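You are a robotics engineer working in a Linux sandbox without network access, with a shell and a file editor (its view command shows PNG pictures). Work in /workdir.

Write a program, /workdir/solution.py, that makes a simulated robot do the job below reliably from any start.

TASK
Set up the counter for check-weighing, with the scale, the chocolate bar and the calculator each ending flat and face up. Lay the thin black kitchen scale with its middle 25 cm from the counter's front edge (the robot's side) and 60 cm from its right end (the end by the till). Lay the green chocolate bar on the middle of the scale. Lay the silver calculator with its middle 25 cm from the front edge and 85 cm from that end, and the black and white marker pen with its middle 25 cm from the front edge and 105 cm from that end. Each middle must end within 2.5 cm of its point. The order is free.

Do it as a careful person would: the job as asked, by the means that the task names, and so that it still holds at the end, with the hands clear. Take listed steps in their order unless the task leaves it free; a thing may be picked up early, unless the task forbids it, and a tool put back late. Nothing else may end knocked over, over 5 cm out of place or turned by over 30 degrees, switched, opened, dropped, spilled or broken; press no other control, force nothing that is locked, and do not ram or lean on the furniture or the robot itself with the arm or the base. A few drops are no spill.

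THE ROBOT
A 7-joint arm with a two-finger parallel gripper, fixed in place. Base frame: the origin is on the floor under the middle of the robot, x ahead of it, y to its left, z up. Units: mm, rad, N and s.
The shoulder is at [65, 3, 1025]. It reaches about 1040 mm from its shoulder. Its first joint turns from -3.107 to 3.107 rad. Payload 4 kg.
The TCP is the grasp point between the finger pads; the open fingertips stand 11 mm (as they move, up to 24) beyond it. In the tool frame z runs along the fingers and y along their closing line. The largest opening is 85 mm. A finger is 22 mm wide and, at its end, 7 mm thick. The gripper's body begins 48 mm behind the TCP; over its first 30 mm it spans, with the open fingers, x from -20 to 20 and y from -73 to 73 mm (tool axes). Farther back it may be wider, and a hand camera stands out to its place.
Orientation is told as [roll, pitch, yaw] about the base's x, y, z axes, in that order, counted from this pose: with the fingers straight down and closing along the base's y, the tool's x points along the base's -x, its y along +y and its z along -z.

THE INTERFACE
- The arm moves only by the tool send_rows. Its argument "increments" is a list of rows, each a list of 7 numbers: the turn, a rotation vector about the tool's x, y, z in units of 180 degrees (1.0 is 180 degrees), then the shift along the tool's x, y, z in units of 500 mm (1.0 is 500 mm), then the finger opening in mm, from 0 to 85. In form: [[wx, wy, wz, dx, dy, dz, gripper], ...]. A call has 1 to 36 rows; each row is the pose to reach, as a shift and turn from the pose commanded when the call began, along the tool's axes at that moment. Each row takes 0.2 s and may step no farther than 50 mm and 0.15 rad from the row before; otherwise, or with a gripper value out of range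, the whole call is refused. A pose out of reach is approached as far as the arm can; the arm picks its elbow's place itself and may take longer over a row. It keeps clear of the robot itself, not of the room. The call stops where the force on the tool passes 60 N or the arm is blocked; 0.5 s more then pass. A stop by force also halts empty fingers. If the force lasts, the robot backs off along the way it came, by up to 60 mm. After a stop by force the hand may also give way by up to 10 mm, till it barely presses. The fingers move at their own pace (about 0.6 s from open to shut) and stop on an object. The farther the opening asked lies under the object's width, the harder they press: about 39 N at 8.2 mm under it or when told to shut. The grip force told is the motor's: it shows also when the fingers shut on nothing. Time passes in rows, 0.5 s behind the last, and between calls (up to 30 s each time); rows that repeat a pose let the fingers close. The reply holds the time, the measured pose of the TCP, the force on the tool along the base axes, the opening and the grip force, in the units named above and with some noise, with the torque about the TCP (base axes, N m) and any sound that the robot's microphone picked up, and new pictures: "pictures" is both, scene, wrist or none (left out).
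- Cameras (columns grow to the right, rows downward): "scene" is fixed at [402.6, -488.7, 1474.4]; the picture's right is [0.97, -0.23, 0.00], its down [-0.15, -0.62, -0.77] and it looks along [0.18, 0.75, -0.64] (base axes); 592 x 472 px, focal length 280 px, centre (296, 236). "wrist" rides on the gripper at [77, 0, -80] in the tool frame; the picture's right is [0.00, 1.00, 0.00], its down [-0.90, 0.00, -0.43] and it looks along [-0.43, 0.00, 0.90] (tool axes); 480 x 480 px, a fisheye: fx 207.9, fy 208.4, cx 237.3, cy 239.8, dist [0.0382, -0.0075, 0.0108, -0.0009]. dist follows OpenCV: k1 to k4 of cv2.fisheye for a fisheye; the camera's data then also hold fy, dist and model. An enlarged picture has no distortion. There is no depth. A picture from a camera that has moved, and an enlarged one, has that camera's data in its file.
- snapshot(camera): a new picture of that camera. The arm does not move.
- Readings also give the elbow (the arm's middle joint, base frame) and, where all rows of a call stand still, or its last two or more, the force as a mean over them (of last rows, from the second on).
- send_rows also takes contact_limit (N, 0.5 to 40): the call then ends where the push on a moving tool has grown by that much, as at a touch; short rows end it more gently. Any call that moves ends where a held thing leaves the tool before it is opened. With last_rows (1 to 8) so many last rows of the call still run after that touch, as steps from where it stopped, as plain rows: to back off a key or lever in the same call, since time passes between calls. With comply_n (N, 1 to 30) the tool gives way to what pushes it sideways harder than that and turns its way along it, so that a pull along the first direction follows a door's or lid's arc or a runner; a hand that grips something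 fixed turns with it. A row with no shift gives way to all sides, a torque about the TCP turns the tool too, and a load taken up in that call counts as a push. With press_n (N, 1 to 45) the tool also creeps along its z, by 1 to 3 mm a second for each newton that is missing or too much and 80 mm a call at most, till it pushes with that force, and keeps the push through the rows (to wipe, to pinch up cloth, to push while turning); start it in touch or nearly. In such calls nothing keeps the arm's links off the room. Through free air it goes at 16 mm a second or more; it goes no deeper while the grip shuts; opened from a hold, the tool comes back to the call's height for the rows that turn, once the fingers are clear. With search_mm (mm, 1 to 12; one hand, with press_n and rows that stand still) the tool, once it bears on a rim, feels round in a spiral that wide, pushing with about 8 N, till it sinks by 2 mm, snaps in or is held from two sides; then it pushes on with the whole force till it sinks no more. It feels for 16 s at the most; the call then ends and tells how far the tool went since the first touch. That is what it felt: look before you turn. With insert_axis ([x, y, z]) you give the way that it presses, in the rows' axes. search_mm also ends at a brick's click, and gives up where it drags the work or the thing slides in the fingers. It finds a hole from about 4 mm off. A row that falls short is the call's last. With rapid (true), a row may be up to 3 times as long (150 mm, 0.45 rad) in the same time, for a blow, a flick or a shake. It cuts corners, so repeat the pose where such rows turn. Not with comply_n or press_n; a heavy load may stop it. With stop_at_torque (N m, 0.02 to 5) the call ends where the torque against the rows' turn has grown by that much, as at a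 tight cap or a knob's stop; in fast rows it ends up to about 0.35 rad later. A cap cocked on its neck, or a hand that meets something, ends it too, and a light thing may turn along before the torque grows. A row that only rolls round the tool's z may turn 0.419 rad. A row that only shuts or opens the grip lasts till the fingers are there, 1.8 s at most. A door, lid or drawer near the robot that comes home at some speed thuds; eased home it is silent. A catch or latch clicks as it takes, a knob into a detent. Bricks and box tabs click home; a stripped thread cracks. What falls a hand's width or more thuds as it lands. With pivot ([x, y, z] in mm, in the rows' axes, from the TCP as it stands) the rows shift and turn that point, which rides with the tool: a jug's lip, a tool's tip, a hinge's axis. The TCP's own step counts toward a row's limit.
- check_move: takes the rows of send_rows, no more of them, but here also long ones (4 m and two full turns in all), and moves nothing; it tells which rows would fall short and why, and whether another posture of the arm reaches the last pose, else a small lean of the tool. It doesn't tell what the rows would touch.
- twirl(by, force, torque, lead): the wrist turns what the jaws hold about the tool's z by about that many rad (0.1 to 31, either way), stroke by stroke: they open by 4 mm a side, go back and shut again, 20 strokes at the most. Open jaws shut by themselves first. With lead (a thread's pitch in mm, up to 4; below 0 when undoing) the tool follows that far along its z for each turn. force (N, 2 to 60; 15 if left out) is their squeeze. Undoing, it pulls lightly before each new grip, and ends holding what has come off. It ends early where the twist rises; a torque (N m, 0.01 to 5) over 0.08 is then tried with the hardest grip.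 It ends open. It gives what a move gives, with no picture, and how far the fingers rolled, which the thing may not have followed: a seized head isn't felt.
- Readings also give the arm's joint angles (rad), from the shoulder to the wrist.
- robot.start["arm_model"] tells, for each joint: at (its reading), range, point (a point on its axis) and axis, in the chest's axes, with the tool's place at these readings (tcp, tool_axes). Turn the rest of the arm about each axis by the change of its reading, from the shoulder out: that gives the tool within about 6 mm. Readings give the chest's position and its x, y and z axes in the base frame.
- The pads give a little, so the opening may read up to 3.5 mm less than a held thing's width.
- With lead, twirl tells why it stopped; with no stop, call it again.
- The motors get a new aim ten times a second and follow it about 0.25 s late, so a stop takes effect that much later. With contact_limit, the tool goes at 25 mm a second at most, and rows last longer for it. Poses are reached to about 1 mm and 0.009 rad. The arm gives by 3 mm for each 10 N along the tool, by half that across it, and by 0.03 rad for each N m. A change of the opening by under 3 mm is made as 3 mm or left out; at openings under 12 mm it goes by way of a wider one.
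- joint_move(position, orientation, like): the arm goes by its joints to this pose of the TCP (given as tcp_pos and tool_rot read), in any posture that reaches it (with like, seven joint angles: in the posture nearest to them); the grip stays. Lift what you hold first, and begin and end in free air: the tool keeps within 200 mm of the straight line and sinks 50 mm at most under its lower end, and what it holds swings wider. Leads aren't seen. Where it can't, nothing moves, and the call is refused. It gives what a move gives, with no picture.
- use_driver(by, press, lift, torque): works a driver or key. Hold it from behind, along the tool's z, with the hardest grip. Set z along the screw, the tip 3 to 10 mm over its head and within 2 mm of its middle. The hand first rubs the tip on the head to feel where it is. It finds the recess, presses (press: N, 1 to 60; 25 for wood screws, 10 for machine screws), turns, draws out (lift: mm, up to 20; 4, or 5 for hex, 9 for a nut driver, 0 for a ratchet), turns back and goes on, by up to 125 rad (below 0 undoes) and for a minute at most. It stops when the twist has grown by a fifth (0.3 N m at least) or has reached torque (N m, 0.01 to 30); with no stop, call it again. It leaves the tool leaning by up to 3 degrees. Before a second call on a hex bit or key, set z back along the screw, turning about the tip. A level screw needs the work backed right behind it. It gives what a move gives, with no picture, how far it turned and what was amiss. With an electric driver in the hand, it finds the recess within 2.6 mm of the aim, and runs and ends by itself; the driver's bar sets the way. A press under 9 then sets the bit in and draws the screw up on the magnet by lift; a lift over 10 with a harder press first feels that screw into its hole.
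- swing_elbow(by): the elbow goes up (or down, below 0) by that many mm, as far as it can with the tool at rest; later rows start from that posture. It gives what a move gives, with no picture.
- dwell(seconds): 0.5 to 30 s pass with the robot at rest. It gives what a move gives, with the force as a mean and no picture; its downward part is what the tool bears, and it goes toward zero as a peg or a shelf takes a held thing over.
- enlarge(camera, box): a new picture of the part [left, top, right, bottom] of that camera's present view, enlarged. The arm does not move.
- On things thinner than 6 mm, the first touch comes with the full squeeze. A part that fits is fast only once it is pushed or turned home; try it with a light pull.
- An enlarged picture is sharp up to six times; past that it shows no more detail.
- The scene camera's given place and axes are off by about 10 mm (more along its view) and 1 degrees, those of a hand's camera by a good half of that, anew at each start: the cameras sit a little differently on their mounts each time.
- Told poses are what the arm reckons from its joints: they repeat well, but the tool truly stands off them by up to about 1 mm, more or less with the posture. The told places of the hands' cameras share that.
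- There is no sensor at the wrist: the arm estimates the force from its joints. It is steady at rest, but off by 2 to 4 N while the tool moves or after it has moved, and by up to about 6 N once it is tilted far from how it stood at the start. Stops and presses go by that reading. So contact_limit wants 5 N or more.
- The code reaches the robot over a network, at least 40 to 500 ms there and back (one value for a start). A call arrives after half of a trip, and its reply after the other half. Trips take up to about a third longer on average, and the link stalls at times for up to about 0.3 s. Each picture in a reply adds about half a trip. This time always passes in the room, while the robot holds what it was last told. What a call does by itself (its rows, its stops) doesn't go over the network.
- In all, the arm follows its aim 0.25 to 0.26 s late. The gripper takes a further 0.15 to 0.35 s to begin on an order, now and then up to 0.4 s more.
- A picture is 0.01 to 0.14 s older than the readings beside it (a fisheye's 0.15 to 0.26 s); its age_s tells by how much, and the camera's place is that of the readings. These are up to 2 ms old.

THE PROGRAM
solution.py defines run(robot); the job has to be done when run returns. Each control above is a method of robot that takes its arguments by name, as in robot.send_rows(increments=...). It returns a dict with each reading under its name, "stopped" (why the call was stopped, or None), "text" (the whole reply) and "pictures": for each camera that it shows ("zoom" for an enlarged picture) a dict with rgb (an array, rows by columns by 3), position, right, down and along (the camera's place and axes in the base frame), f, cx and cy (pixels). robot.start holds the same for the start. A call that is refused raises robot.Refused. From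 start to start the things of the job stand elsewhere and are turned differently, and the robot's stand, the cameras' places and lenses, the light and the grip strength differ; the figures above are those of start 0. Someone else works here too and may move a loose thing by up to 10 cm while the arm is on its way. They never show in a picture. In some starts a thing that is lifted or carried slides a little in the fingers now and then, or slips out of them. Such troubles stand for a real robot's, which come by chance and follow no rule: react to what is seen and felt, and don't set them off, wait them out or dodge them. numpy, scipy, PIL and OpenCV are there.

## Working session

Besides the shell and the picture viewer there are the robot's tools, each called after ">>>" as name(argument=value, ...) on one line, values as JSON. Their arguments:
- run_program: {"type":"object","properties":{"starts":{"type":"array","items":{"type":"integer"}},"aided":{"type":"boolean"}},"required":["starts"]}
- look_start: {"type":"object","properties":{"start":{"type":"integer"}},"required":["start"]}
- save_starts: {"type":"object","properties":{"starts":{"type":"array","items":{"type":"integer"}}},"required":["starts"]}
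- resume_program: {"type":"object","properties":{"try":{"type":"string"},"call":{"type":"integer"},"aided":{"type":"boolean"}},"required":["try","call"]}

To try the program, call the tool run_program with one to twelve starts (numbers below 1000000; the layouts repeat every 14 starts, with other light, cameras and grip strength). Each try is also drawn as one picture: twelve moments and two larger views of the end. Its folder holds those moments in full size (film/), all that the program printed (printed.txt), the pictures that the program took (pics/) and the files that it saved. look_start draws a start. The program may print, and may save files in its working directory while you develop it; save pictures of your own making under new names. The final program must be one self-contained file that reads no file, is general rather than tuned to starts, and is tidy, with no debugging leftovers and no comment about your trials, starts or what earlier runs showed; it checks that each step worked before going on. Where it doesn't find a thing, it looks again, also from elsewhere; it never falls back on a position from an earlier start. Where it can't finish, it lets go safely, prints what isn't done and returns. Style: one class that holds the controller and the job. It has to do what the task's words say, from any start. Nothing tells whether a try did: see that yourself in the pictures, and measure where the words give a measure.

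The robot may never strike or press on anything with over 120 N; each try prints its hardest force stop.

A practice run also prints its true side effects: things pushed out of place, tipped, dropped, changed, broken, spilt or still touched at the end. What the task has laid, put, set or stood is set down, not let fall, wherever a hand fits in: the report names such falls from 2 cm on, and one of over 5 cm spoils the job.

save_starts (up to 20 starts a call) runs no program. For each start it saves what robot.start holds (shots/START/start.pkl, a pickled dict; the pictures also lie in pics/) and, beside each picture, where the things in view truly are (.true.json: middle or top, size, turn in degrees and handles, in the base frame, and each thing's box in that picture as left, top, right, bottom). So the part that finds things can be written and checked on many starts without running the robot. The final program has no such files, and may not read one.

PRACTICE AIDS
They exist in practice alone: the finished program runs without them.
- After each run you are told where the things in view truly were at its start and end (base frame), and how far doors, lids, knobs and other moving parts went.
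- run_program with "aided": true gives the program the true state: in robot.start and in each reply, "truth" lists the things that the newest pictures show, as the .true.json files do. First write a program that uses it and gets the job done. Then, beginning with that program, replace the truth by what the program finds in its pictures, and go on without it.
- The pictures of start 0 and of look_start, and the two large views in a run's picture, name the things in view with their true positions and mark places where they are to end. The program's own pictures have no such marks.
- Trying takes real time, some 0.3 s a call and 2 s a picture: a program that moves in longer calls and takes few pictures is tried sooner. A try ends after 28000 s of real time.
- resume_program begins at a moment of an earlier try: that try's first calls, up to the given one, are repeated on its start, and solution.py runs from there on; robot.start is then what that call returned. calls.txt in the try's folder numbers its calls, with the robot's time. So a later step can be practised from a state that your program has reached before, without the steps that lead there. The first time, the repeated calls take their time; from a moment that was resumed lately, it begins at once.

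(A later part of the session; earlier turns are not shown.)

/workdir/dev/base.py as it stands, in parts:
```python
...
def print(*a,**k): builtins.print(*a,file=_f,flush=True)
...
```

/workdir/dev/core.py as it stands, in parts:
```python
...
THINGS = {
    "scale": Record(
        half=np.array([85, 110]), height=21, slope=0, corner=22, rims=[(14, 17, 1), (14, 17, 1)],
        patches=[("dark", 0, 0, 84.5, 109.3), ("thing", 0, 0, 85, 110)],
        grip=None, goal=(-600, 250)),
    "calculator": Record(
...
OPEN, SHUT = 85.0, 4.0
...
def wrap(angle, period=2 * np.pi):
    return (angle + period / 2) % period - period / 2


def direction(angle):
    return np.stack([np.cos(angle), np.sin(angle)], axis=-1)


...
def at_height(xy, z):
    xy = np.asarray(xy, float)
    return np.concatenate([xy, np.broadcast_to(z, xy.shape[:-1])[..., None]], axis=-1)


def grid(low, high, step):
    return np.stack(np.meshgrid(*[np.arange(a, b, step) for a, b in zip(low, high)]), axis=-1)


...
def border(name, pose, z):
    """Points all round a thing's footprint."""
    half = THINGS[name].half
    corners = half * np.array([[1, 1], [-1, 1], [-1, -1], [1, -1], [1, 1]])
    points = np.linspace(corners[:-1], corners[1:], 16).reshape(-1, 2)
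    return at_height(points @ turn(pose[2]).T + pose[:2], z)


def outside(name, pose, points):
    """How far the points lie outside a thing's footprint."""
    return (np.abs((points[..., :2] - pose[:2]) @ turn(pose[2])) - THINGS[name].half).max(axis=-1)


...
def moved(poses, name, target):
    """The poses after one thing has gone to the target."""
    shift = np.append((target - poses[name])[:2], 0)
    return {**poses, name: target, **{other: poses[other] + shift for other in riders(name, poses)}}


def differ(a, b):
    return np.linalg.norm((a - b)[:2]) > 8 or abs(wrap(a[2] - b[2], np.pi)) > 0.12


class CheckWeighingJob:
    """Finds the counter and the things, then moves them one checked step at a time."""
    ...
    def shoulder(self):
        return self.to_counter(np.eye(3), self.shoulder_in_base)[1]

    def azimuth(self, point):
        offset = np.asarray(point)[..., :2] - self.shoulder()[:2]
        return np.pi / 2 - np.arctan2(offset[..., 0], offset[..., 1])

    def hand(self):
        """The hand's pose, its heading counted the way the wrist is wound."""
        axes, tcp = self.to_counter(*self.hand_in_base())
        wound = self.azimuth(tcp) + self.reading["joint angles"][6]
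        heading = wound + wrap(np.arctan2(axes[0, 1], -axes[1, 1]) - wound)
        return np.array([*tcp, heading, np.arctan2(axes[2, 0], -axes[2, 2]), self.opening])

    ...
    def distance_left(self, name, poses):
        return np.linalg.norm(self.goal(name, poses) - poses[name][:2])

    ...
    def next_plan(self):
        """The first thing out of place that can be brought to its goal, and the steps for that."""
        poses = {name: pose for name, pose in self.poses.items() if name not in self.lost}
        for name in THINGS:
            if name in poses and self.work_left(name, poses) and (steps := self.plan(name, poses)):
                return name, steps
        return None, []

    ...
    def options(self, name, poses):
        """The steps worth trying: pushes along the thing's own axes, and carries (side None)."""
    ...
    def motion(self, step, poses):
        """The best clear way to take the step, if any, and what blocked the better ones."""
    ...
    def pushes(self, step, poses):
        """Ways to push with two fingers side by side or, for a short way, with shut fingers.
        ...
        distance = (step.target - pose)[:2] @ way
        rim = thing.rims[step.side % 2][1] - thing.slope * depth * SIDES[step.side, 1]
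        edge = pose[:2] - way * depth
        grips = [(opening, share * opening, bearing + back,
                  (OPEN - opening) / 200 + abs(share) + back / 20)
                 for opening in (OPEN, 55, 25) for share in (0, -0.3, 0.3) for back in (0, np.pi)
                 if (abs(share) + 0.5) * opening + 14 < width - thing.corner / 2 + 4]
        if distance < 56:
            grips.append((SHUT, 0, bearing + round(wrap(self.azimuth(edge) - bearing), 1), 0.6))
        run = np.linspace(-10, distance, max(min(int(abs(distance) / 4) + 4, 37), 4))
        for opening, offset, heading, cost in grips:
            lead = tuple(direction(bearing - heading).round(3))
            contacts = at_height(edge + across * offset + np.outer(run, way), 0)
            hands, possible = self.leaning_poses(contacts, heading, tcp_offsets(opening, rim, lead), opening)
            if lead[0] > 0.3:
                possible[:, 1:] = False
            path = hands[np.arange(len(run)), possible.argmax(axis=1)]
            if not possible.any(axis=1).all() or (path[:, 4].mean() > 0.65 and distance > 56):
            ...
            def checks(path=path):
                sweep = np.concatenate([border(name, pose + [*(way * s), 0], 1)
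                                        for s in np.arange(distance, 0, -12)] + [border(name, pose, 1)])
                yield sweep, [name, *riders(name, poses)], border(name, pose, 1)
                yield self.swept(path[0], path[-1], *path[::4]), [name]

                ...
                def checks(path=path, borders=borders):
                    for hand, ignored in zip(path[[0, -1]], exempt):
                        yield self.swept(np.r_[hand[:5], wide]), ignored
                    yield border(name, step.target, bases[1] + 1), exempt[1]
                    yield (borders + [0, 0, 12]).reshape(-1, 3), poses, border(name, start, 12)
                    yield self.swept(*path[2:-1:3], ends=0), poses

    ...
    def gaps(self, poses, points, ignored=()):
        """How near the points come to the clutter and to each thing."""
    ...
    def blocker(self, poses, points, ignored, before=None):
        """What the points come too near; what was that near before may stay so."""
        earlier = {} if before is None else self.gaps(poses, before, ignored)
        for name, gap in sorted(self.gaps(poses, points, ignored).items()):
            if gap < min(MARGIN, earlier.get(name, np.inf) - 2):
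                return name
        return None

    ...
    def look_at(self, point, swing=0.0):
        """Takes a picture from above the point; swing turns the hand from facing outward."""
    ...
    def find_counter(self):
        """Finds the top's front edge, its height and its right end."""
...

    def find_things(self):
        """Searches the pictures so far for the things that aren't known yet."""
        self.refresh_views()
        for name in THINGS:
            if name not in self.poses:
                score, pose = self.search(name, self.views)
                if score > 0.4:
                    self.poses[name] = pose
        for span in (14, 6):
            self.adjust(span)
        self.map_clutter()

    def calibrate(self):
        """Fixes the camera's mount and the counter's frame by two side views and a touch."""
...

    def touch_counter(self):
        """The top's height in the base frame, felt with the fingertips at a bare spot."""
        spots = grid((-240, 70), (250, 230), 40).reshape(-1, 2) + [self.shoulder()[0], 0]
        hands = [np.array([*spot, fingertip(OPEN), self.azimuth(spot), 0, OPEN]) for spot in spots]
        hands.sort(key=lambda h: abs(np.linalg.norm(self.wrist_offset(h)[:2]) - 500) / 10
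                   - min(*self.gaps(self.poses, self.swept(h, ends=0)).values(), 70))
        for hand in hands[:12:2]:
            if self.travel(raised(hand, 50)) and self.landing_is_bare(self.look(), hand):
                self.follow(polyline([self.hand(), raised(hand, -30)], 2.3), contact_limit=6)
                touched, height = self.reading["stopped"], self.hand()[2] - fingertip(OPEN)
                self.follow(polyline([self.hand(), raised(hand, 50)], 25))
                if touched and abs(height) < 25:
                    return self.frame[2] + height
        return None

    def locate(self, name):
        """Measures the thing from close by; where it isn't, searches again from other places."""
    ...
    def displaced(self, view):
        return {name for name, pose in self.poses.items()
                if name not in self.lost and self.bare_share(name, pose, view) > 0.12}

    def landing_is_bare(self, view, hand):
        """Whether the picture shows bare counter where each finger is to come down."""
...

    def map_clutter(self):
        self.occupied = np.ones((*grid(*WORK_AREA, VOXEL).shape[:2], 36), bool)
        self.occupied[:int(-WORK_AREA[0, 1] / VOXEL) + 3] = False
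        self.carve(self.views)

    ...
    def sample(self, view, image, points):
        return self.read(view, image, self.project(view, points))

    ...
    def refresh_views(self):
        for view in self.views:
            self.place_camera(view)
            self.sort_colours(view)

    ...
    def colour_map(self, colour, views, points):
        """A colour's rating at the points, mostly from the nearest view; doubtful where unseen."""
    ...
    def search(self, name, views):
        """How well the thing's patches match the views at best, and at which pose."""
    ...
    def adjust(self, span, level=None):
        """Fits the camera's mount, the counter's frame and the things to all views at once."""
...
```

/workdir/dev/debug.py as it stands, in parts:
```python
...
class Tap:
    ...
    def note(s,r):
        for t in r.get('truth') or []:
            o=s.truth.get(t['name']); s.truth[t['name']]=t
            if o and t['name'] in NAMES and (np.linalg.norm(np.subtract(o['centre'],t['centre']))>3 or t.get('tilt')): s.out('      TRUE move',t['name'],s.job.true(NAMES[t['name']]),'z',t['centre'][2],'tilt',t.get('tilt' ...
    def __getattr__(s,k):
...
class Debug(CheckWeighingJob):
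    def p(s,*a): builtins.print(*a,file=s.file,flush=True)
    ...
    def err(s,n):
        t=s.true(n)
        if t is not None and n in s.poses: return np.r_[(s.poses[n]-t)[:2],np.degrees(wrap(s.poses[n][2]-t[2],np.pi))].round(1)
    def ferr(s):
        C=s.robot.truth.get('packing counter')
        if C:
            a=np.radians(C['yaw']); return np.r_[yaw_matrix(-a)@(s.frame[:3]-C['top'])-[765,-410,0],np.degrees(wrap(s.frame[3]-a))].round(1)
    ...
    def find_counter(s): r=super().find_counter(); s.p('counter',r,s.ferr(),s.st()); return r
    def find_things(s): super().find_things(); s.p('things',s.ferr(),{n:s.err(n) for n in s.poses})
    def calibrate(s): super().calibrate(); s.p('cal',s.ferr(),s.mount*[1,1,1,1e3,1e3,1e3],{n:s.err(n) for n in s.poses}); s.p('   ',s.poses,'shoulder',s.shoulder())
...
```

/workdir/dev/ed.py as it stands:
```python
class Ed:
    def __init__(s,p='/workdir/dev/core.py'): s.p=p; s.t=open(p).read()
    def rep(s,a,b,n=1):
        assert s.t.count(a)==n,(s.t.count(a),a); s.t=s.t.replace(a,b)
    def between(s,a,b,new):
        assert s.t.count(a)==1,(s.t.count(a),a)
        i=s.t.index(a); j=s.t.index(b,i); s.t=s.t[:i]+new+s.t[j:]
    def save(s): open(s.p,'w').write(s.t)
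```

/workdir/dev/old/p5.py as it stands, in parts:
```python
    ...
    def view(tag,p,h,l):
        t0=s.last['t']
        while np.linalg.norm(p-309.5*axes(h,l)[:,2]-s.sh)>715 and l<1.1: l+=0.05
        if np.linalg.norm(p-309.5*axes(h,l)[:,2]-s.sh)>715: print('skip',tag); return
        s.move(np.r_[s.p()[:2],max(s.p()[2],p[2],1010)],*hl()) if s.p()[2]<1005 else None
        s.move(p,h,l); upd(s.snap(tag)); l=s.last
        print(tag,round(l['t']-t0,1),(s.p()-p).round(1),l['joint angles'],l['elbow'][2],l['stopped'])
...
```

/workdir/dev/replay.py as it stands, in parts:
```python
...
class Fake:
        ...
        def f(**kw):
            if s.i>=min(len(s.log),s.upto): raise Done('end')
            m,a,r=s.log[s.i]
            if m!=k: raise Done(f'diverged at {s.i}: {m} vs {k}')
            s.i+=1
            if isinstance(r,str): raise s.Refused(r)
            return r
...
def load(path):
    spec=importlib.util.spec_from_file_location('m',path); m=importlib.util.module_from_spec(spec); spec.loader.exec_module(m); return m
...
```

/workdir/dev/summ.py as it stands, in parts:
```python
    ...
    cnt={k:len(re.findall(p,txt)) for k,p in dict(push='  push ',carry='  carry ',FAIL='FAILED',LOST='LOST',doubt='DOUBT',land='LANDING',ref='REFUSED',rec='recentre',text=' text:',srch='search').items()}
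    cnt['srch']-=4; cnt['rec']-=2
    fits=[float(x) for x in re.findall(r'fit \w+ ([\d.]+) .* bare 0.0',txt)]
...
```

View /tmp/o.png

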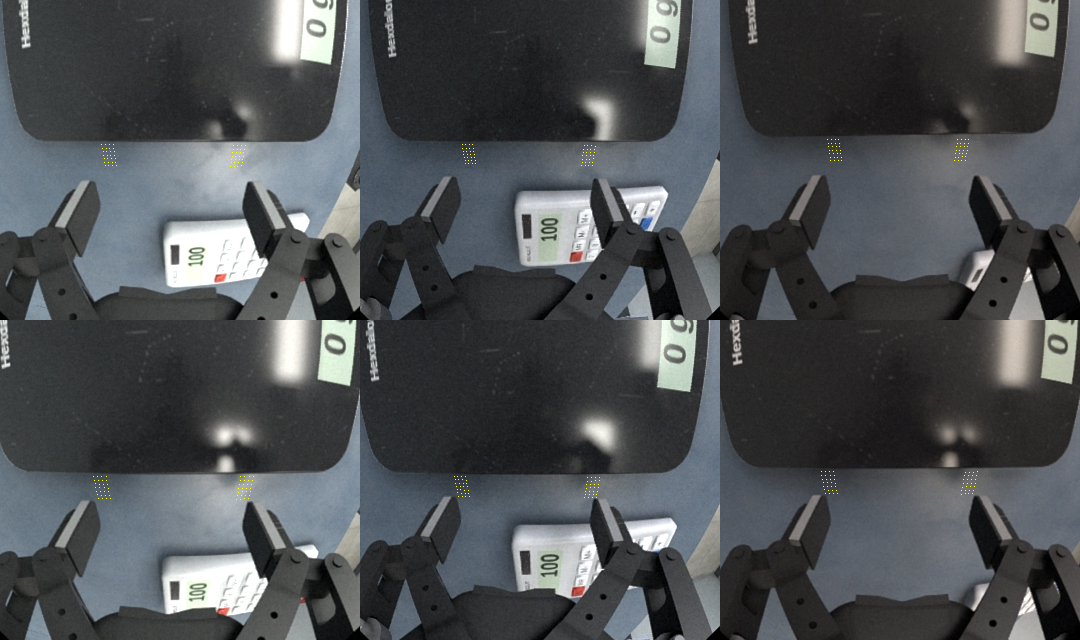

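```bash
cd /workdir && python3 - <<'EOF'
import sys; sys.path.insert(0,'/workdir/dev')
from ed import Ed
e=Ed()
e.rep('''        for side in (-1, 1):
            spot = grid((-9, 2), (10, 12), 3) + [0, hand[5] / 2]
''','''        colours = view.colours
        covered = colours["thing"] * np.max([colours[c] for c in ("dark", "light", "green")], axis=0)
        for side in (-1, 1):
            spot = grid((-9, 2), (10, 12), 3) + [0, hand[5] / 2]
''')
e.rep('''            bare = self.sample(view, view.colours["counter"], at_height(points[..., :2], 0))
            bare = bare[np.isfinite(bare) & (points[..., 1] > 8)]
            if len(bare) > 8 and bare.mean() < 0.2:
''','''            values = self.sample(view, covered, at_height(points[..., :2], 0))
            values = values[np.isfinite(values) & (points[..., 1] > 8)]
            if len(values) > 8 and values.mean() > 0.7:
''')
e.rep('''                doubted = self.displaced(view)
                if height is not None and not self.landing_is_bare(view, motion.path[0]):
                    doubted.add(step.name)
                if not arrived or doubted - dismissed:
''','''                doubts = {(name, "gone") for name in self.displaced(view)}
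                if height is not None and not self.landing_is_bare(view, motion.path[0]):
                    doubts.add((step.name, "in the way"))
                if not arrived or doubts - dismissed:
''')
e.rep('''            for name in doubted - dismissed or {step.name}:
                self.locate(name)
            if doubted & self.lost or any(differ(before[n], self.poses[n]) for n in before):
''','''            doubted = {name for name, _ in doubts - dismissed} or {step.name}
            for name in doubted:
                self.locate(name)
            if doubted & self.lost or any(differ(before[n], self.poses[n]) for n in before):
''')
e.rep("dismissed |= doubted","dismissed |= doubts")
e.save()
EOF
cat > dev/states.py <<'EOF'
# saves the state after calibration for each layout (for offline planner tests)
import sys; sys.path.insert(0,'/workdir/dev')
from replay import *
out={}
for run in ['010_start0']+[f'011_start{i}' for i in range(1,8)]+[f'012_start{i}' for i in range(8,14)]:
    m=load('/workdir/dev/core.py'); start,log=pickle.load(open(f'/workdir/runs/{run}/log.pkl','rb'))
    job=m.CheckWeighingJob(Fake(start,log,999))
    job.find_counter(); job.find_things(); job.calibrate()
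    out[int(run.split('start')[1])]={k:getattr(job,k) for k in ('frame','poses','clutter','shoulder_in_base','occupied')}
    print(run,job.shoulder(),{n:p.round(0) for n,p in job.poses.items()})
pickle.dump(out,open('/workdir/dev/states.pkl','wb'))
EOF
python3 dev/states.py | sed 's/array//g'
```

```text
010_start0 [-748.15 -336.64  105.19] {'scale': ([-574.,  346.,   -0.]), 'calculator': ([-869.,  136.,    0.]), 'pen': ([-1111.,   157.,     0.]), 'bar': ([-372.,   82.,   -0.])}
011_start1 [-750.39 -337.43  105.19] {'scale': ([-468.,  146.,    0.]), 'calculator': ([-854.,   95.,   -0.]), 'pen': ([-1013.,   134.,    -0.]), 'bar': ([-226.,   56.,   -0.])}
011_start2 [-798.08 -285.45  106.23] {'scale': ([-611.,  156.,    2.]), 'calculator': ([-850.,   97.,   -0.]), 'pen': ([-1048.,   138.,     0.]), 'bar': ([-250.,   98.,   -0.])}
011_start3 [-795.2  -335.5   105.47] {'scale': ([-683.,  132.,   -0.]), 'calculator': ([-863.,  146.,    0.]), 'pen': ([-998.,  148.,   -0.]), 'bar': ([-392.,  193.,   -0.])}
011_start4 [-746.68 -338.52  105.62] {'scale': ([-683.,  176.,   -0.]), 'calculator': ([-903.,  113.,    0.]), 'pen': ([-1142.,    87.,     0.]), 'bar': ([-195.,  122.,   -0.])}
011_start5 [-746.52 -288.31  105.5 ] {'scale': ([-684.,  156.,   -0.]), 'calculator': ([-910.,  126.,    0.]), 'pen': ([-1103.,   131.,     0.]), 'bar': ([-398.,  230.,   -0.])}
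011_start6 [-832.23 -387.76  105.6 ] {'scale': ([-601.,  178.,    0.]), 'calculator': ([-940.,   87.,    0.]), 'pen': ([-1254.,   119.,     0.]), 'bar': ([-235.,  320.,    0.])}
011_start7 [-744.63 -387.11  106.69] {'scale': ([-681.,  228.,    0.]), 'calculator': ([-874.,  115.,    0.]), 'pen': ([-1026.,   120.,    -0.]), 'bar': ([-288.,  210.,    0.])}
012_start8 [-747.87 -388.74  105.39] {'scale': ([-708.,  327.,    0.]), 'calculator': ([-817.,   88.,    0.]), 'pen': ([-1042.,   100.,     0.]), 'bar': ([-191.,   36.,   -0.])}Traceback (most recent call last):
  File "/workdir/dev/states.py", line 8, in <module>
    job.find_counter(); job.find_things(); job.calibrate()
                                           ~~~~~~~~~~~~~^^
  File "/workdir/dev/core.py", line 732, in calibrate
    level = self.touch_counter()
  File "/workdir/dev/core.py", line 750, in touch_counter
    self.follow(polyline([self.hand(), raised(hand, 50)], 25))
    ~~~~~~~~~~~^^^^^^^^^^^^^^^^^^^^^^^^^^^^^^^^^^^^^^^^^^^^^^^
  File "/workdir/dev/core.py", line 398, in follow
    self.reading = self.robot.send_rows(increments=np.array(rows).tolist(), **options)
                   ~~~~~~~~~~~~~~~~~~~~^^^^^^^^^^^^^^^^^^^^^^^^^^^^^^^^^^^^^^^^^^^^^^^
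  File "/workdir/dev/replay.py", line 11, in f
    if m!=k: raise Done(f'diverged at {s.i}: {m} vs {k}')
             ^^^^^^^^^^^^^^^^^^^^^^^^^^^^^^^^^^^^^^^^^^^^
replay.Done: diverged at 14: snapshot vs send_rows
```

```bash
cd /workdir && sed -i "s#m=load('/workdir/dev/core.py'); start#m=load(f'/workdir/runs/{run}/solution.py'); start#" dev/states.py && python3 dev/states.py | sed 's/array//g' | tail -5; head -12 runs/011_start2/dbg.txt | cut -c1-220
cat > dev/plantest.py <<'EOF'
import sys,time; sys.path.insert(0,'/workdir/dev')
from replay import *
m=load('/workdir/dev/core.py'); S=pickle.load(open('/workdir/dev/states.pkl','rb'))
S[2]['poses']['scale']=np.array([-586.,131,0])
def mk(L):
    j=m.CheckWeighingJob.__new__(m.CheckWeighingJob); j.__dict__.update(S[L]); j.poses=dict(j.poses); j.lost=set(); j.mishaps=[]; return j
def free(j,n,p):
    b=m.border(n,p,1)
    if b[:,1].min()<5 or b[:,0].max()>-10: return False
    g=j.gaps(j.poses,b,[n])
    if min(g.values())<3: return False
    return all(m.outside(n,p,q)>0 for k,q in j.poses.items() if k!=n)
def solve(j,mover=None,rng=None,verbose=False):
    steps_total=0; info=None; tmax=0
    for _ in range(20):
        t=time.time(); name,steps=j.next_plan(); tmax=max(tmax,time.time()-t)
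        if not steps: break
        if mover and (name==mover or rng.random()<0.15):
            for _ in range(200):
                p=j.poses[mover]+[*(m.direction(rng.uniform(0,6.283))*rng.uniform(50,100)),rng.uniform(-.3,.3)]
                if free(j,mover,p): j.poses=m.moved(j.poses,mover,p); info=(mover,dict(j.poses)); break
            mover=None; continue
        for s in steps:
            if verbose: mo=j.motion(s,j.poses)[0]; print('   ',s.name,s.side,s.target,mo.path[0],round(mo.cost,2))
            j.poses=m.moved(j.poses,s.name,s.target); steps_total+=1
    left={n:round(j.distance_left(n,j.poses)) for n in j.poses if j.distance_left(n,j.poses)>9}
    return steps_total,left,info,tmax
if __name__=='__main__':
    N=int(sys.argv[1]); fails=[]
    for L in map(int,sys.argv[2:]):
        rng=np.random.default_rng(L); res=[]
        for i in range(N):
            j=mk(L); n,left,info,t=solve(j,list(m.THINGS)[i%4],rng); res.append((n,t))
            if left: print(' FAIL',L,info and info[0],info and info[1][info[0]],left,f'{t:.1f}s',flush=True); fails.append((L,info))
        print(L,'steps',np.bincount([r[0] for r in res]),'tmax',round(max(r[1] for r in res),1),flush=True)
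    pickle.dump(fails,open(f'/tmp/fails{sys.argv[2]}.pkl','wb'))
EOF
export OMP_NUM_THREADS=1 OPENBLAS_NUM_THREADS=1; (timeout 550 python3 dev/plantest.py 24 0 1 2 3 4 5 6 > /tmp/p0.txt 2>&1 & timeout 550 python3 dev/plantest.py 24 7 8 9 10 11 12 13 > /tmp/p7.txt 2>&1; wait); cat /tmp/p0.txt /tmp/p7.txt
```

```text
012_start9 [-744.54 -339.27  105.6 ] {'scale': ([-746.,  193.,   -0.]), 'pen': ([-1105.,    95.,     0.]), 'bar': ([-289.,   41.,   -0.]), 'calculator': ([-935.,  133.,    0.])}
012_start10 [-748.09 -389.28  105.06] {'scale': ([-623.,  329.,    3.]), 'calculator': ([-782.,  125.,    0.]), 'pen': ([-1101.,    89.,    -0.]), 'bar': ([-297.,  260.,    0.])}
012_start11 [-697.2  -389.47  105.3 ] {'scale': ([-554.,  134.,   -0.]), 'calculator': ([-932.,  183.,    0.]), 'pen': ([-1172.,   164.,     0.]), 'bar': ([-279.,  114.,   -0.])}
012_start12 [-746.9 -336.9  104.3] {'scale': ([-669.,  215.,   -0.]), 'calculator': ([-958.,   62.,   -0.]), 'pen': ([-1183.,    83.,     0.]), 'bar': ([-211.,  114.,   -0.])}
012_start13 [-749.86 -337.72  105.46] {'scale': ([-723.,  261.,   -0.]), 'calculator': ([-925.,  170.,    0.]), 'pen': ([-1108.,   155.,     0.]), 'bar': ([-277.,  163.,   -0.])}
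  recentre #1 t=0 hand=[186.46 -24.54 287.1    3.93  -0.    85.  ] w=85.1 gf=0.0 F=[0.0, 0.0, 0.0] q=[ 2.04 -0.45  1.24  1.42  0.44  1.85  2.43]
counter True [ 11.    1.8 -15.   -0.3] #7 t=18 hand=[-1138.95    66.51   262.38     2.32     0.4     85.  ] w=85.1 gf=0.2 F=[-1.1, -0.6, 0.6] q=[ 1.06  0.17 -0.57  1.39  0.13  1.22 -0.1 ]
    search scale 0.61 [-596.    160.      1.44]
    search calculator 0.63 [-860.   96.    0.]
    search pen 0.78 [-1056.   136.     0.]
    search bar 0.84 [-252.   96.    0.]
things [  7.4   5.7 -11.8   0.2] {'scale': array([-27.1,  31.3,  89.5]), 'calculator': array([-1. ,  0.5,  0.1]), 'pen': array([-5.1,  2. ,  0.1]), 'bar': array([ 5.8,  4.7, -0.3])}
things [ 1.7 -2.4 -5.1 -0.1] {'scale': array([-23.9,  23.2,  89.9]), 'calculator': array([ 2.5, -3.1, -0.1]), 'pen': array([ 0.6, -1.4, -0.2]), 'bar': array([ 2.5, -2.2, -0.6])}
      #14 stopped: stopped in row 23: the force on the tool changed by as much as was asked; the commanded pose now lies on the row's line, as far along as the tool got [0.1, -0.5, 1.9]
touch 918.5 #15 t=43 hand=[-918.64  189.93   60.7     1.82   -0.     85.  ] w=85.1 gf=0.0 F=[-2.3, 0.9, -0.8] q=[ 0.85  0.51 -0.28  1.44  0.14  1.22 -0.11]
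cal [ 0.6 -2.8 -1.5 -0.1] [ -0.95  -1.55 -15.25   2.85 -12.19   1.79] {'scale': array([-24.1,  22.5,  89.8]), 'calculator': array([ 2.6, -3. , -0.2]), 'pen': array([ 1.1, -1.7,  0.5]), 'bar': array([ 1.7, -2.7, -0.8])}
    {'scale': array([-610.95,  155.15,    1.57]), 'calculator': array([-849.36,   97.38,   -0.  ]), 'pen': array([-1047.51,   138.01,     0.01]), 'bar': array([-249.95,   97.9 ,   -0.01])} shoulder [-797.71 -285.57  106.
0 steps [ 0  0  0  0  0  1 22  1] tmax 0.5
1 steps [ 0  0  0  0  0 18  6] tmax 0.1
 FAIL 2 None None {'scale': 120, 'bar': 338} 5.8s
 FAIL 2 calculator [-862.31  179.24    0.04] {'scale': 120, 'bar': 338} 5.8s
 FAIL 2 pen [-1123.6    172.3     -0.04] {'scale': 120, 'bar': 338} 6.0s
 FAIL 2 None None {'scale': 120, 'bar': 338} 5.8s
 FAIL 2 None None {'scale': 120, 'bar': 338} 5.9s
 FAIL 2 calculator [-823.51  159.52    0.  ] {'scale': 120, 'bar': 338} 9.3s
 FAIL 2 pen [-1036.98    72.95     0.26] {'scale': 120, 'bar': 338} 5.7s
 FAIL 2 None None {'scale': 120, 'bar': 338} 5.6s
 FAIL 2 calculator [-837.77  151.18   -0.28] {'scale': 120, 'bar': 338} 9.1s
 FAIL 2 pen [-1138.86   163.67     0.21] {'scale': 120, 'bar': 338} 5.2s
 FAIL 2 None None {'scale': 120, 'bar': 338} 5.4s
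 FAIL 2 None None {'scale': 120, 'bar': 338} 5.7s
 FAIL 2 calculator [-899.29  130.32   -0.2 ] {'scale': 120, 'bar': 338} 5.6s
 FAIL 2 pen [-1091.72   104.25    -0.28] {'scale': 120, 'bar': 338} 5.4s
 FAIL 2 bar [-320.82  120.65    0.06] {'scale': 120, 'bar': 265} 13.4s
 FAIL 2 None None {'scale': 120, 'bar': 338} 5.6s
 FAIL 2 calculator [-876.91  189.72    0.17] {'scale': 120, 'bar': 338} 5.7s
 FAIL 2 pen [-1062.09   186.35     0.21] {'scale': 120, 'bar': 338} 5.8s
 FAIL 2 bar [-157.24  132.9    -0.04] {'scale': 120, 'bar': 429} 6.2s
 FAIL 2 calculator [-792.02   99.83   -0.18] {'scale': 120, 'bar': 338} 10.1s
 FAIL 2 pen [-1073.54   214.36    -0.12] {'scale': 120, 'bar': 338} 6.1s
 FAIL 2 None None {'scale': 120, 'bar': 338} 6.3s
2 steps [ 0  0 16  6  0  0  0  2] tmax 13.4
3 steps [ 0  0  0  0  0  2 21  1] tmax 5.4
4 steps [ 0  0  0  0  0  0 24] tmax 0.4
5 steps [ 0  0  0  0  0  0 24] tmax 0.1
 FAIL 6 bar [-149.87  322.28    0.18] {'bar': 456} 0.0s
 FAIL 6 bar [-139.29  311.97    0.16] {'bar': 465} 0.2s
6 steps [ 0  0  0  0  2  0  3  1 12  6] tmax 0.2
7 steps [ 0  0  0  0  1  2 19  2] tmax 0.2
8 steps [ 0  0  0  0  0  1  4 13  6] tmax 2.3
9 steps [ 0  0  0  0  0  0 24] tmax 0.0
10 steps [ 0  0  0  0  0  3 18  2  1] tmax 0.8
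11 steps [ 0  0  0  0  0  2 20  2] tmax 0.1
12 steps [ 0  0  0  0  0  1 23] tmax 0.1
13 steps [ 0  0  0  0  0  2 20  1  1] tmax 12.8
```

```bash
cd /workdir && cat > /tmp/t.py <<'EOF'
import sys; sys.path.insert(0,'/workdir/dev')
from replay import *
m=load('/workdir/dev/core.py'); start,log=pickle.load(open(f'/workdir/runs/011_start2/log.pkl','rb'))
job=m.CheckWeighingJob(Fake(start,log,999)); job.find_counter(); job.refresh_views()
P=m.at_height(m.grid(*m.WORK_AREA,2),17)
a=[job.colour_map(c,job.views,P)[::-1] for c in ('dark','thing')]
top=np.hstack([v.lens['rgb'][...,::-1] for v in job.views])
bot=(np.hstack(a)*255).astype(np.uint8)[:,:1440]
cv2.imwrite('/tmp/o.png',np.vstack([top,np.dstack([bot]*3)]))
EOF
python3 /tmp/t.py
```

```text
(no output)
```

View /tmp/o.png

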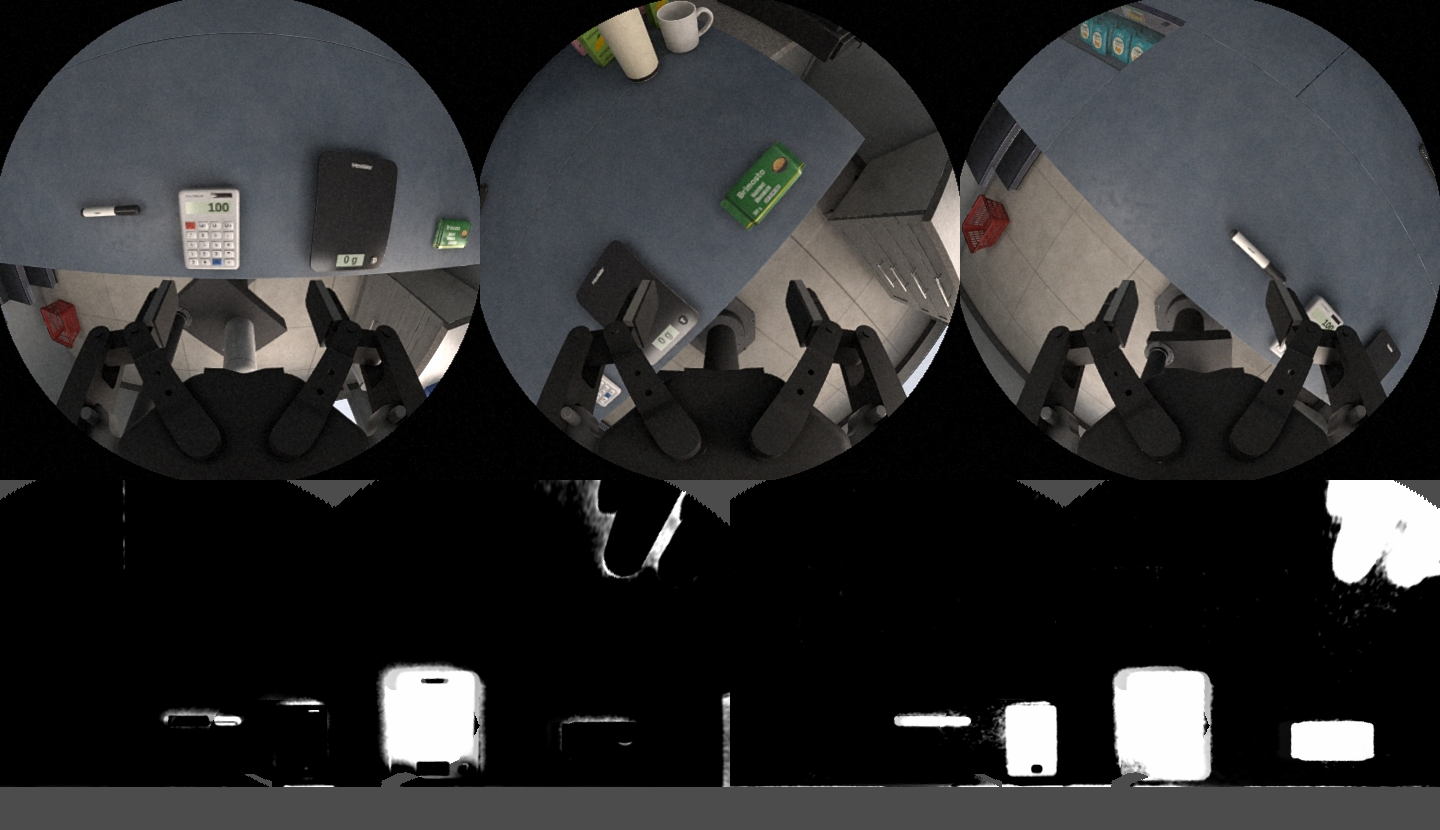

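```bash
cd /workdir && python3 - <<'EOF'
import sys; sys.path.insert(0,'/workdir/dev')
from ed import Ed
e=Ed()
e.between('    def find_things(self):','    def touch_counter(self):','''    def find_things(self, level=None):
        """Searches the pictures so far for the things, and fits everything to them."""
        self.refresh_views()
        for name in THINGS:
            score, pose = self.search(name, self.views)
            if score > 0.4:
                self.poses[name] = pose
        for span in (14, 6, 4):
            self.adjust(span, level)
        self.map_clutter()

    def calibrate(self):
        """Fixes the camera's mount and the counter's frame by two side views and a touch."""
        for swing in (1.4, -1.4):
            place = np.array([self.shoulder()[0] - 40 * swing, 150])
            self.views.append(self.look_at(place, swing))
        self.find_things()
        self.find_things(self.touch_counter())
        self.hand_margin = 7
        self.map_clutter()
        self.views.clear()

''')
e.rep('''    def map_clutter(self):
''','''    def map_clutter(self):
        self.refresh_views()
''')
e.rep('''            grips.append((SHUT, 0, bearing + round(wrap(self.azimuth(edge) - bearing), 1), 0.6))
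''','''            outward = bearing + round(wrap(self.azimuth(edge) - bearing), 1)
            grips += [(SHUT, share * width, outward, 0.6 + 3 * abs(share)) for share in (0, -0.6, 0.6)]
''')
e.save()
d=Ed('/workdir/dev/debug.py')
d.rep("def find_things(s): super().find_things();","def find_things(s,l=None): super().find_things(l);")
d.rep("(np.linalg.norm(np.subtract(o['centre'],t['centre']))>3 or t.get('tilt'))","(np.linalg.norm(np.subtract(o['centre'],t['centre']))>3 or abs((t.get('tilt') or 0)-(o.get('tilt') or 0))>3)")
d.save()
d=Ed('/workdir/dev/summ.py'); d.rep("cnt['srch']-=4","cnt['srch']-=12"); d.save()
EOF
cat > dev/caltest.py <<'EOF'
import sys,glob,os,io; sys.path.insert(0,'/workdir/dev')
from replay import *
os.system('cat /workdir/dev/core.py /workdir/dev/debug.py > /tmp/cd%d.py'%os.getpid()); m=load('/tmp/cd%d.py'%os.getpid())
for d in sorted(sum([glob.glob(f'/workdir/runs/{a}') for a in sys.argv[1:]],[])):
    if not os.path.exists(d+'/log.pkl'): continue
    start,log=pickle.load(open(d+'/log.pkl','rb')); f=io.StringIO()
    tap=m.Tap(Fake(start,log,999),lambda *a:None); job=tap.job=m.Debug(tap); job.file=f
    try: job.find_counter(); job.find_things(); job.calibrate()
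    except Done as e: print(d,e); continue
    sc=[l.split()[2] for l in f.getvalue().splitlines() if 'search' in l]
    print(d.split('/')[-1],job.ferr(),(job.mount*[1,1,1,1e3,1e3,1e3]).round(0),'err',[round(float(np.linalg.norm(job.err(n)[:2])),1) for n in job.poses],'min scores',min(sc[:4]),min(sc[4:8]),min(sc[8:]),flush=True)
EOF
export OMP_NUM_THREADS=1 OPENBLAS_NUM_THREADS=1; (python3 dev/caltest.py '010*' '011*' '012_start8' > /tmp/p0.txt 2>&1 & python3 dev/caltest.py '012_start1*' '013*' > /tmp/p7.txt 2>&1; wait); cat /tmp/p0.txt /tmp/p7.txt
```

```text
010_start0 [ 0.3  0.4 -0.4  0.1] [-0. -5.  3.  6.  3.  6.] err [0.4, 1.4, 1.0, 0.3] min scores 0.63 0.64 0.63
011_start1 [ 3.4 -0.7 -0.5 -0.1] [ 1.  0. -1.  7. -3.  3.] err [2.1, 2.1, 1.1, 2.4] min scores 0.63 0.66 0.65
011_start2 [ 0.9 -2.7 -1.5 -0.1] [ -1.  -1. -16.   3. -13.   2.] err [33.2, 4.0, 1.7, 3.2] min scores 0.61 0.63 0.63
011_start3 [-2.3 -0.7 -1.   0.1] [ -5.  -0.   3. -11.   2.   6.] err [2.5, 1.7, 3.1, 2.6] min scores 0.67 0.67 0.65
011_start4 [-1.   1.9 -0.8  0.1] [-1. -3. -2. -8.  4. -4.] err [1.7, 0.9, 2.3, 1.3] min scores 0.62 0.7 0.7
011_start5 [-1.1  0.7 -0.6  0. ] [ 5.  8. -0.  2.  9. -7.] err [3.5, 1.2, 1.9, 2.5] min scores 0.62 0.69 0.7
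011_start6 [-0.4  0.2 -0.9 -0. ] [-2.  2. -3.  1.  1. 11.] err [0.6, 0.6, 1.7, 1.5] min scores 0.66 0.68 0.65
011_start7 [-1.  -2.2 -1.9 -0.1] [ 1.  0. -9.  8. -0. -6.] err [1.4, 0.7, 1.8, 1.2] min scores 0.74 0.73 0.67
012_start8 [ 1.1  1.8 -0.6  0.1] [-2.  3.  3. -0.  3.  8.] err [1.0, 1.7, 0.9, 1.7] min scores 0.55 0.62 0.62
012_start10 [ 1.6  1.6 -0.1 -0. ] [-2.  1. 16.  1. -3. -5.] err [2.4, 1.9, 1.9, 2.6] min scores 0.62 0.6 0.6
012_start11 [-0.1  1.8 -0.4  0. ] [-1.  0. -2.  4.  5. -1.] err [1.8, 1.5, 1.9, 1.0] min scores 0.69 0.77 0.77
012_start12 [-0.6 -0.1  0.3  0. ] [ 4. -3.  3.  0.  6.  3.] err [0.6, 2.4, 0.9, 1.0] min scores 0.54 0.57 0.57
012_start13 [ 3.4 -1.  -0.6 -0.1] [  3.  -0.   3. -11.   0.  -4.] err [3.2, 3.0, 2.2, 1.9] min scores 0.61 0.69 0.7
013_start1 [ 2.3 -0.4 -0.5 -0. ] [ 2.  0. -1.  6. -4. -1.] err [0.7, 2.3, 0.9, 1.6] min scores 0.63 0.69 0.66
013_start16 [-0.5  1.2 -0.3  0.1] [-5.  5. -3.  5.  2.  4.] err [0.7, 73.8, 0.6, 0.9] min scores 0.63 0.66 0.63
013_start18 [-1.9  3.5 -0.8  0.2] [ 2.  1.  1.  8. 13. -4.] err [1.9, 1.6, 1.9, 3.2] min scores 0.61 0.7 0.72
013_start19 [-1.   1.3  0.3  0.1] [  4.  -2.  -0.   1.   5. -11.] err [3.5, 1.2, 1.8, 2.9] min scores 0.54 0.72 0.72
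013_start20 [ 1.1  0.3 -0.3  0. ] [  1.   7.  -3.  -3. -15.   0.] err [0.9, 1.0, 0.2, 2.0] min scores 0.66 0.66 0.65
013_start23 [ 0.5  0.5 -0.5  0. ] [  9.  -1. -11.  -6.  -6.  -2.] err [0.5, 1.4, 0.0, 0.7] min scores 0.72 0.77 0.77
013_start26 [ 0.3  1.8 -0.2  0.1] [-2.  2. -3. -1.  4. -3.] err [2.2, 1.0, 1.7, 2.2] min scores 0.63 0.6 0.63
```

```bash
cd /workdir && python3 - <<'EOF'
import sys; sys.path.insert(0,'/workdir/dev')
from ed import Ed
e=Ed()
e.rep('''        reach = step * np.ceil(np.linalg.norm(thing.half + 14) / step)
''','''        shadow = 11 if name == "scale" else 2  # round a dark thing, this looks like the thing
        reach = step * np.ceil(np.linalg.norm(thing.half + shadow + 12) / step)
''')
e.rep("(beyond > 2) & (beyond < 14)","(beyond > shadow) & (beyond < shadow + 12)")
e.save()
EOF
sed -i "s/'min scores',min(sc\[:4\]),min(sc\[4:8\]),min(sc\[8:\])/'scores',*sc[::4],'|',*sc[9:]/" dev/caltest.py
export OMP_NUM_THREADS=1 OPENBLAS_NUM_THREADS=1; (python3 dev/caltest.py '010*' '011*' '012_start8' > /tmp/p0.txt 2>&1 & python3 dev/caltest.py '012_start1*' '013*' > /tmp/p7.txt 2>&1; wait); cat /tmp/p0.txt /tmp/p7.txt | sed 's/\] \[.*\] err/] err/'; python3 dev/plantest.py 40 6
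```

```text
010_start0 [ 0.3  0.4 -0.4  0.1] err [0.4, 1.4, 1.0, 0.4] scores 0.9 0.88 0.88 | 0.78 0.8 0.81
011_start1 [ 3.4 -0.7 -0.5 -0.1] err [2.1, 2.1, 1.1, 2.4] scores 0.85 0.86 0.88 | 0.77 0.7 0.84
011_start2 [ 0.  -2.4 -1.5 -0.1] err [1.8, 4.0, 1.8, 3.1] scores 0.76 0.75 0.76 | 0.79 0.74 0.85
011_start3 [-2.3 -0.6 -1.   0.1] err [2.5, 1.7, 3.1, 2.6] scores 0.91 0.81 0.82 | 0.82 0.64 0.85
011_start4 [-1.   1.9 -0.8  0.1] err [1.7, 0.9, 2.4, 1.3] scores 0.93 0.92 0.93 | 0.79 0.7 0.86
011_start5 [-1.1  0.8 -0.6  0. ] err [3.5, 1.2, 1.9, 2.4] scores 0.93 0.88 0.89 | 0.81 0.7 0.85
011_start6 [-0.6  0.1 -0.9 -0. ] err [0.5, 0.6, 1.6, 1.5] scores 0.93 0.9 0.9 | 0.67 0.73 0.84
011_start7 [-1.  -2.2 -1.9 -0.1] err [1.4, 0.7, 1.8, 1.2] scores 0.9 0.94 0.95 | 0.67 0.76 0.87
012_start8 [ 1.1  1.7 -0.6  0. ] err [21.5, 1.6, 1.0, 1.6] scores 0.71 0.69 0.7 | 0.78 0.74 0.83
012_start10 [ 1.6  1.6 -0.1 -0. ] err [2.4, 1.9, 1.9, 2.6] scores 0.76 0.78 0.79 | 0.82 0.71 0.85
012_start11 [-0.1  1.9 -0.4  0. ] err [1.8, 1.5, 1.9, 1.0] scores 0.92 0.87 0.86 | 0.78 0.77 0.84
012_start12 [-0.6 -0.1  0.3  0. ] err [0.6, 2.4, 1.0, 1.1] scores 0.93 0.93 0.93 | 0.57 0.73 0.85
012_start13 [ 3.4 -1.  -0.6 -0.1] err [3.2, 3.0, 2.2, 1.9] scores 0.94 0.93 0.93 | 0.75 0.7 0.84
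013_start1 [ 2.3 -0.4 -0.5 -0. ] err [0.7, 2.3, 0.9, 1.6] scores 0.85 0.88 0.88 | 0.77 0.69 0.83
013_start16 [-0.5  1.1 -0.3  0.1] err [0.7, 73.8, 0.6, 1.0] scores 0.85 0.75 0.76 | 0.78 0.73 0.84
013_start18 [-1.9  3.5 -0.8  0.2] err [1.9, 1.6, 1.9, 3.2] scores 0.95 0.92 0.92 | 0.73 0.72 0.86
013_start19 [-1.   1.3  0.3  0.1] err [3.5, 1.2, 1.8, 2.9] scores 0.9 0.9 0.9 | 0.75 0.72 0.84
013_start20 [ 1.1  0.3 -0.3  0. ] err [0.9, 1.0, 0.3, 2.0] scores 0.91 0.9 0.89 | 0.68 0.75 0.82
013_start23 [ 0.5  0.5 -0.5  0. ] err [0.5, 1.4, 0.0, 0.7] scores 0.93 0.91 0.93 | 0.83 0.77 0.81
013_start26 [ 0.3  1.8 -0.2  0.1] err [2.2, 1.0, 1.6, 2.2] scores 0.94 0.91 0.93 | 0.63 0.75 0.85
 FAIL 6 bar [-149.87  322.28    0.18] {'bar': 456} 0.2s
 FAIL 6 bar [-139.29  311.97    0.16] {'bar': 465} 0.1s
6 steps [ 0  0  0  0  2  0  6  3 20  9] tmax 0.3
```

```bash
cd /workdir && cat > /tmp/t.py <<'EOF'
import sys; sys.path.insert(0,'/workdir/dev')
from replay import *
m=load('/workdir/dev/core.py'); ims=[]
for run in ('011_start2','012_start8','012_start10'):
    start,log=pickle.load(open(f'/workdir/runs/{run}/log.pkl','rb'))
    job=m.CheckWeighingJob(Fake(start,log,999)); job.find_counter(); job.find_things()
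    class L(list):
        def clear(s): pass
    job.views=L(job.views); job.calibrate()
    p=job.poses['scale']; print(p)
    P=m.at_height(m.grid(p[:2]-190,p[:2]+190,1),17)
    a=[np.dstack([job.colour_map(c,job.views,P)[::-1]*255]*3) for c in ('dark','thing')]
    v=job.views[0]; a.append(np.nan_to_num(job.sample(v,v.rgb,P))[::-1,:,::-1]*1.4)
    for im in a:
        for q in m.border('scale',p,0): cv2.circle(im:=im,(0,0),0,0) if 0 else None
    im=np.ascontiguousarray(np.clip(np.vstack([x[:380,:380] for x in a]),0,255).astype(np.uint8))
    for k in range(3):
        for q in m.border('scale',p,0): cv2.circle(im,(int(q[0]-p[0]+190),int(380*k+379-(q[1]-p[1]+190))),1,(0,0,255),-1)
    ims.append(im)
cv2.imwrite('/tmp/o.png',cv2.resize(np.hstack(ims),None,fx=.8,fy=.8))
EOF
python3 /tmp/t.py
```

```text
[-586.18  130.73   -0.  ]
[-708.21  304.58    0.  ]
[-622.54  328.51    0.  ]
```

View /tmp/o.png

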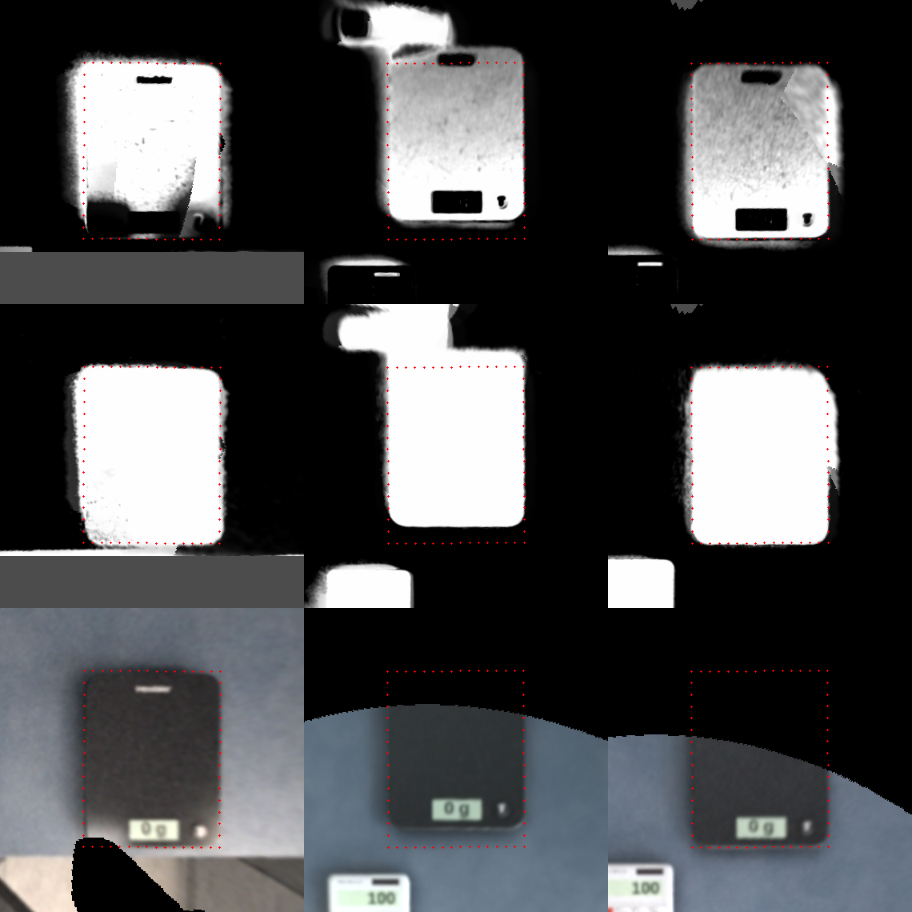

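```bash
cd /workdir && python3 - <<'EOF'
import sys; sys.path.insert(0,'/workdir/dev')
from ed import Ed
e=Ed()
e.rep('''        shadow = 11 if name == "scale" else 2  # round a dark thing, this looks like the thing
        reach = step * np.ceil(np.linalg.norm(thing.half + shadow + 12) / step)
''','''        reach = step * np.ceil(np.linalg.norm(thing.half + 24) / step)
''')
e.rep('''            for rating, (_, x, y, *half) in zip(maps, thing.patches):
''','''            for rating, (colour, x, y, *half) in zip(maps, thing.patches):
                shadow = 12 if (name, colour) == ("scale", "dark") else 2
''')
e.save()
EOF
export OMP_NUM_THREADS=1 OPENBLAS_NUM_THREADS=1; (python3 dev/caltest.py '010*' '011*' '012_start8' > /tmp/p0.txt 2>&1 & python3 dev/caltest.py '012_start1*' '013*' > /tmp/p7.txt 2>&1; wait); cat /tmp/p0.txt /tmp/p7.txt | sed 's/\[.*\] err/ err/; s/|.*//' | paste - -
cat > /tmp/t.py <<'EOF'
import sys; sys.path.insert(0,'/workdir/dev')
from plantest import *
F=pickle.load(open('/tmp/fails6.pkl','rb'))
for L,(n,poses) in F:
    j=mk(L); j.poses=poses; print(poses['bar'])
    for s in j.options('bar',poses):
        if s.side is None: continue
        for mo in j.pushes(s,poses):
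            print(s.side,s.target,mo.path[0],[j.blocker(poses,*c) for c in mo.checks()])
EOF
python3 /tmp/t.py
```

```text
010_start0  err [0.4, 1.4, 1.1, 0.4] scores 0.82 0.79 0.79 	011_start1  err [2.1, 2.1, 1.1, 2.4] scores 0.75 0.79 0.79 
011_start2  err [33.1, 4.0, 1.7, 3.2] scores 0.68 0.71 0.68 	011_start3  err [2.5, 1.7, 3.1, 2.6] scores 0.9 0.8 0.82 
011_start4  err [1.7, 0.9, 2.4, 1.3] scores 0.92 0.9 0.91 	011_start5  err [3.5, 1.2, 1.9, 2.4] scores 0.87 0.78 0.85 
011_start6  err [0.5, 0.6, 1.7, 1.5] scores 0.82 0.8 0.79 	011_start7  err [1.4, 0.7, 1.8, 1.2] scores 0.88 0.88 0.94 
012_start8  err [1.0, 1.7, 0.9, 1.6] scores 0.65 0.69 0.68 	012_start10  err [2.4, 1.9, 1.9, 2.5] scores 0.7 0.71 0.72 
012_start11  err [1.8, 1.5, 1.9, 1.0] scores 0.9 0.85 0.84 	012_start12  err [0.6, 2.4, 1.0, 0.9] scores 0.91 0.9 0.91 
012_start13  err [3.2, 3.0, 2.2, 1.9] scores 0.9 0.92 0.93 	013_start1  err [0.7, 2.3, 0.9, 1.7] scores 0.75 0.82 0.8 
013_start16  err [0.7, 73.8, 0.6, 0.9] scores 0.73 0.73 0.72 	013_start18  err [1.9, 1.6, 1.9, 3.2] scores 0.93 0.87 0.91 
013_start19  err [3.5, 1.2, 1.8, 2.8] scores 0.88 0.85 0.86 	013_start20  err [0.9, 1.0, 0.3, 2.0] scores 0.81 0.82 0.79 
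013_start23  err [0.5, 1.4, 0.0, 0.7] scores 0.88 0.87 0.92 	013_start26  err [2.2, 1.0, 1.7, 2.2] scores 0.9 0.85 0.91 
[-149.87  322.28    0.18]
3 [-140.89  273.1     0.18] [-219.94  364.52   25.42    0.81    1.      4.  ] [None, None]
[-139.29  311.97    0.16]
3 [-131.26  262.62    0.16] [-208.7   355.38   25.2     0.79    1.02    4.  ] [None, None]
```

```bash
cd /workdir && cat > /tmp/t.py <<'EOF'
import sys; sys.path.insert(0,'/workdir/dev')
from replay import *
m=load('/workdir/dev/core.py'); ims=[]
for run in ('011_start2',):
    start,log=pickle.load(open(f'/workdir/runs/{run}/log.pkl','rb'))
    job=m.CheckWeighingJob(Fake(start,log,999)); job.find_counter(); job.find_things()
    class L(list):
        def clear(s): pass
    job.views=L(job.views); job.calibrate()
    print(job.poses['scale'])
    P=m.at_height(m.grid(*m.WORK_AREA,4),17)
    for p in (job.poses['scale'],np.array([-586,131,0])):
        b=m.outside('scale',p,P)
        for c in ('dark','thing'):
            M=job.colour_map(c,job.views,P); print(p,c,M[b<0].mean().round(2),M[(b>2)&(b<14)].mean().round(2),M[(b>12)&(b<24)].mean().round(2))
EOF
python3 /tmp/t.py
```

```text
[-611.16  155.47    1.57]
[-611.16  155.47    1.57] dark 0.82 0.25 0.05
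[-611.16  155.47    1.57] thing 0.82 0.26 0.19
[-586  131    0] dark 0.8 0.31 0.15
[-586  131    0] thing 0.99 0.34 0.16
```

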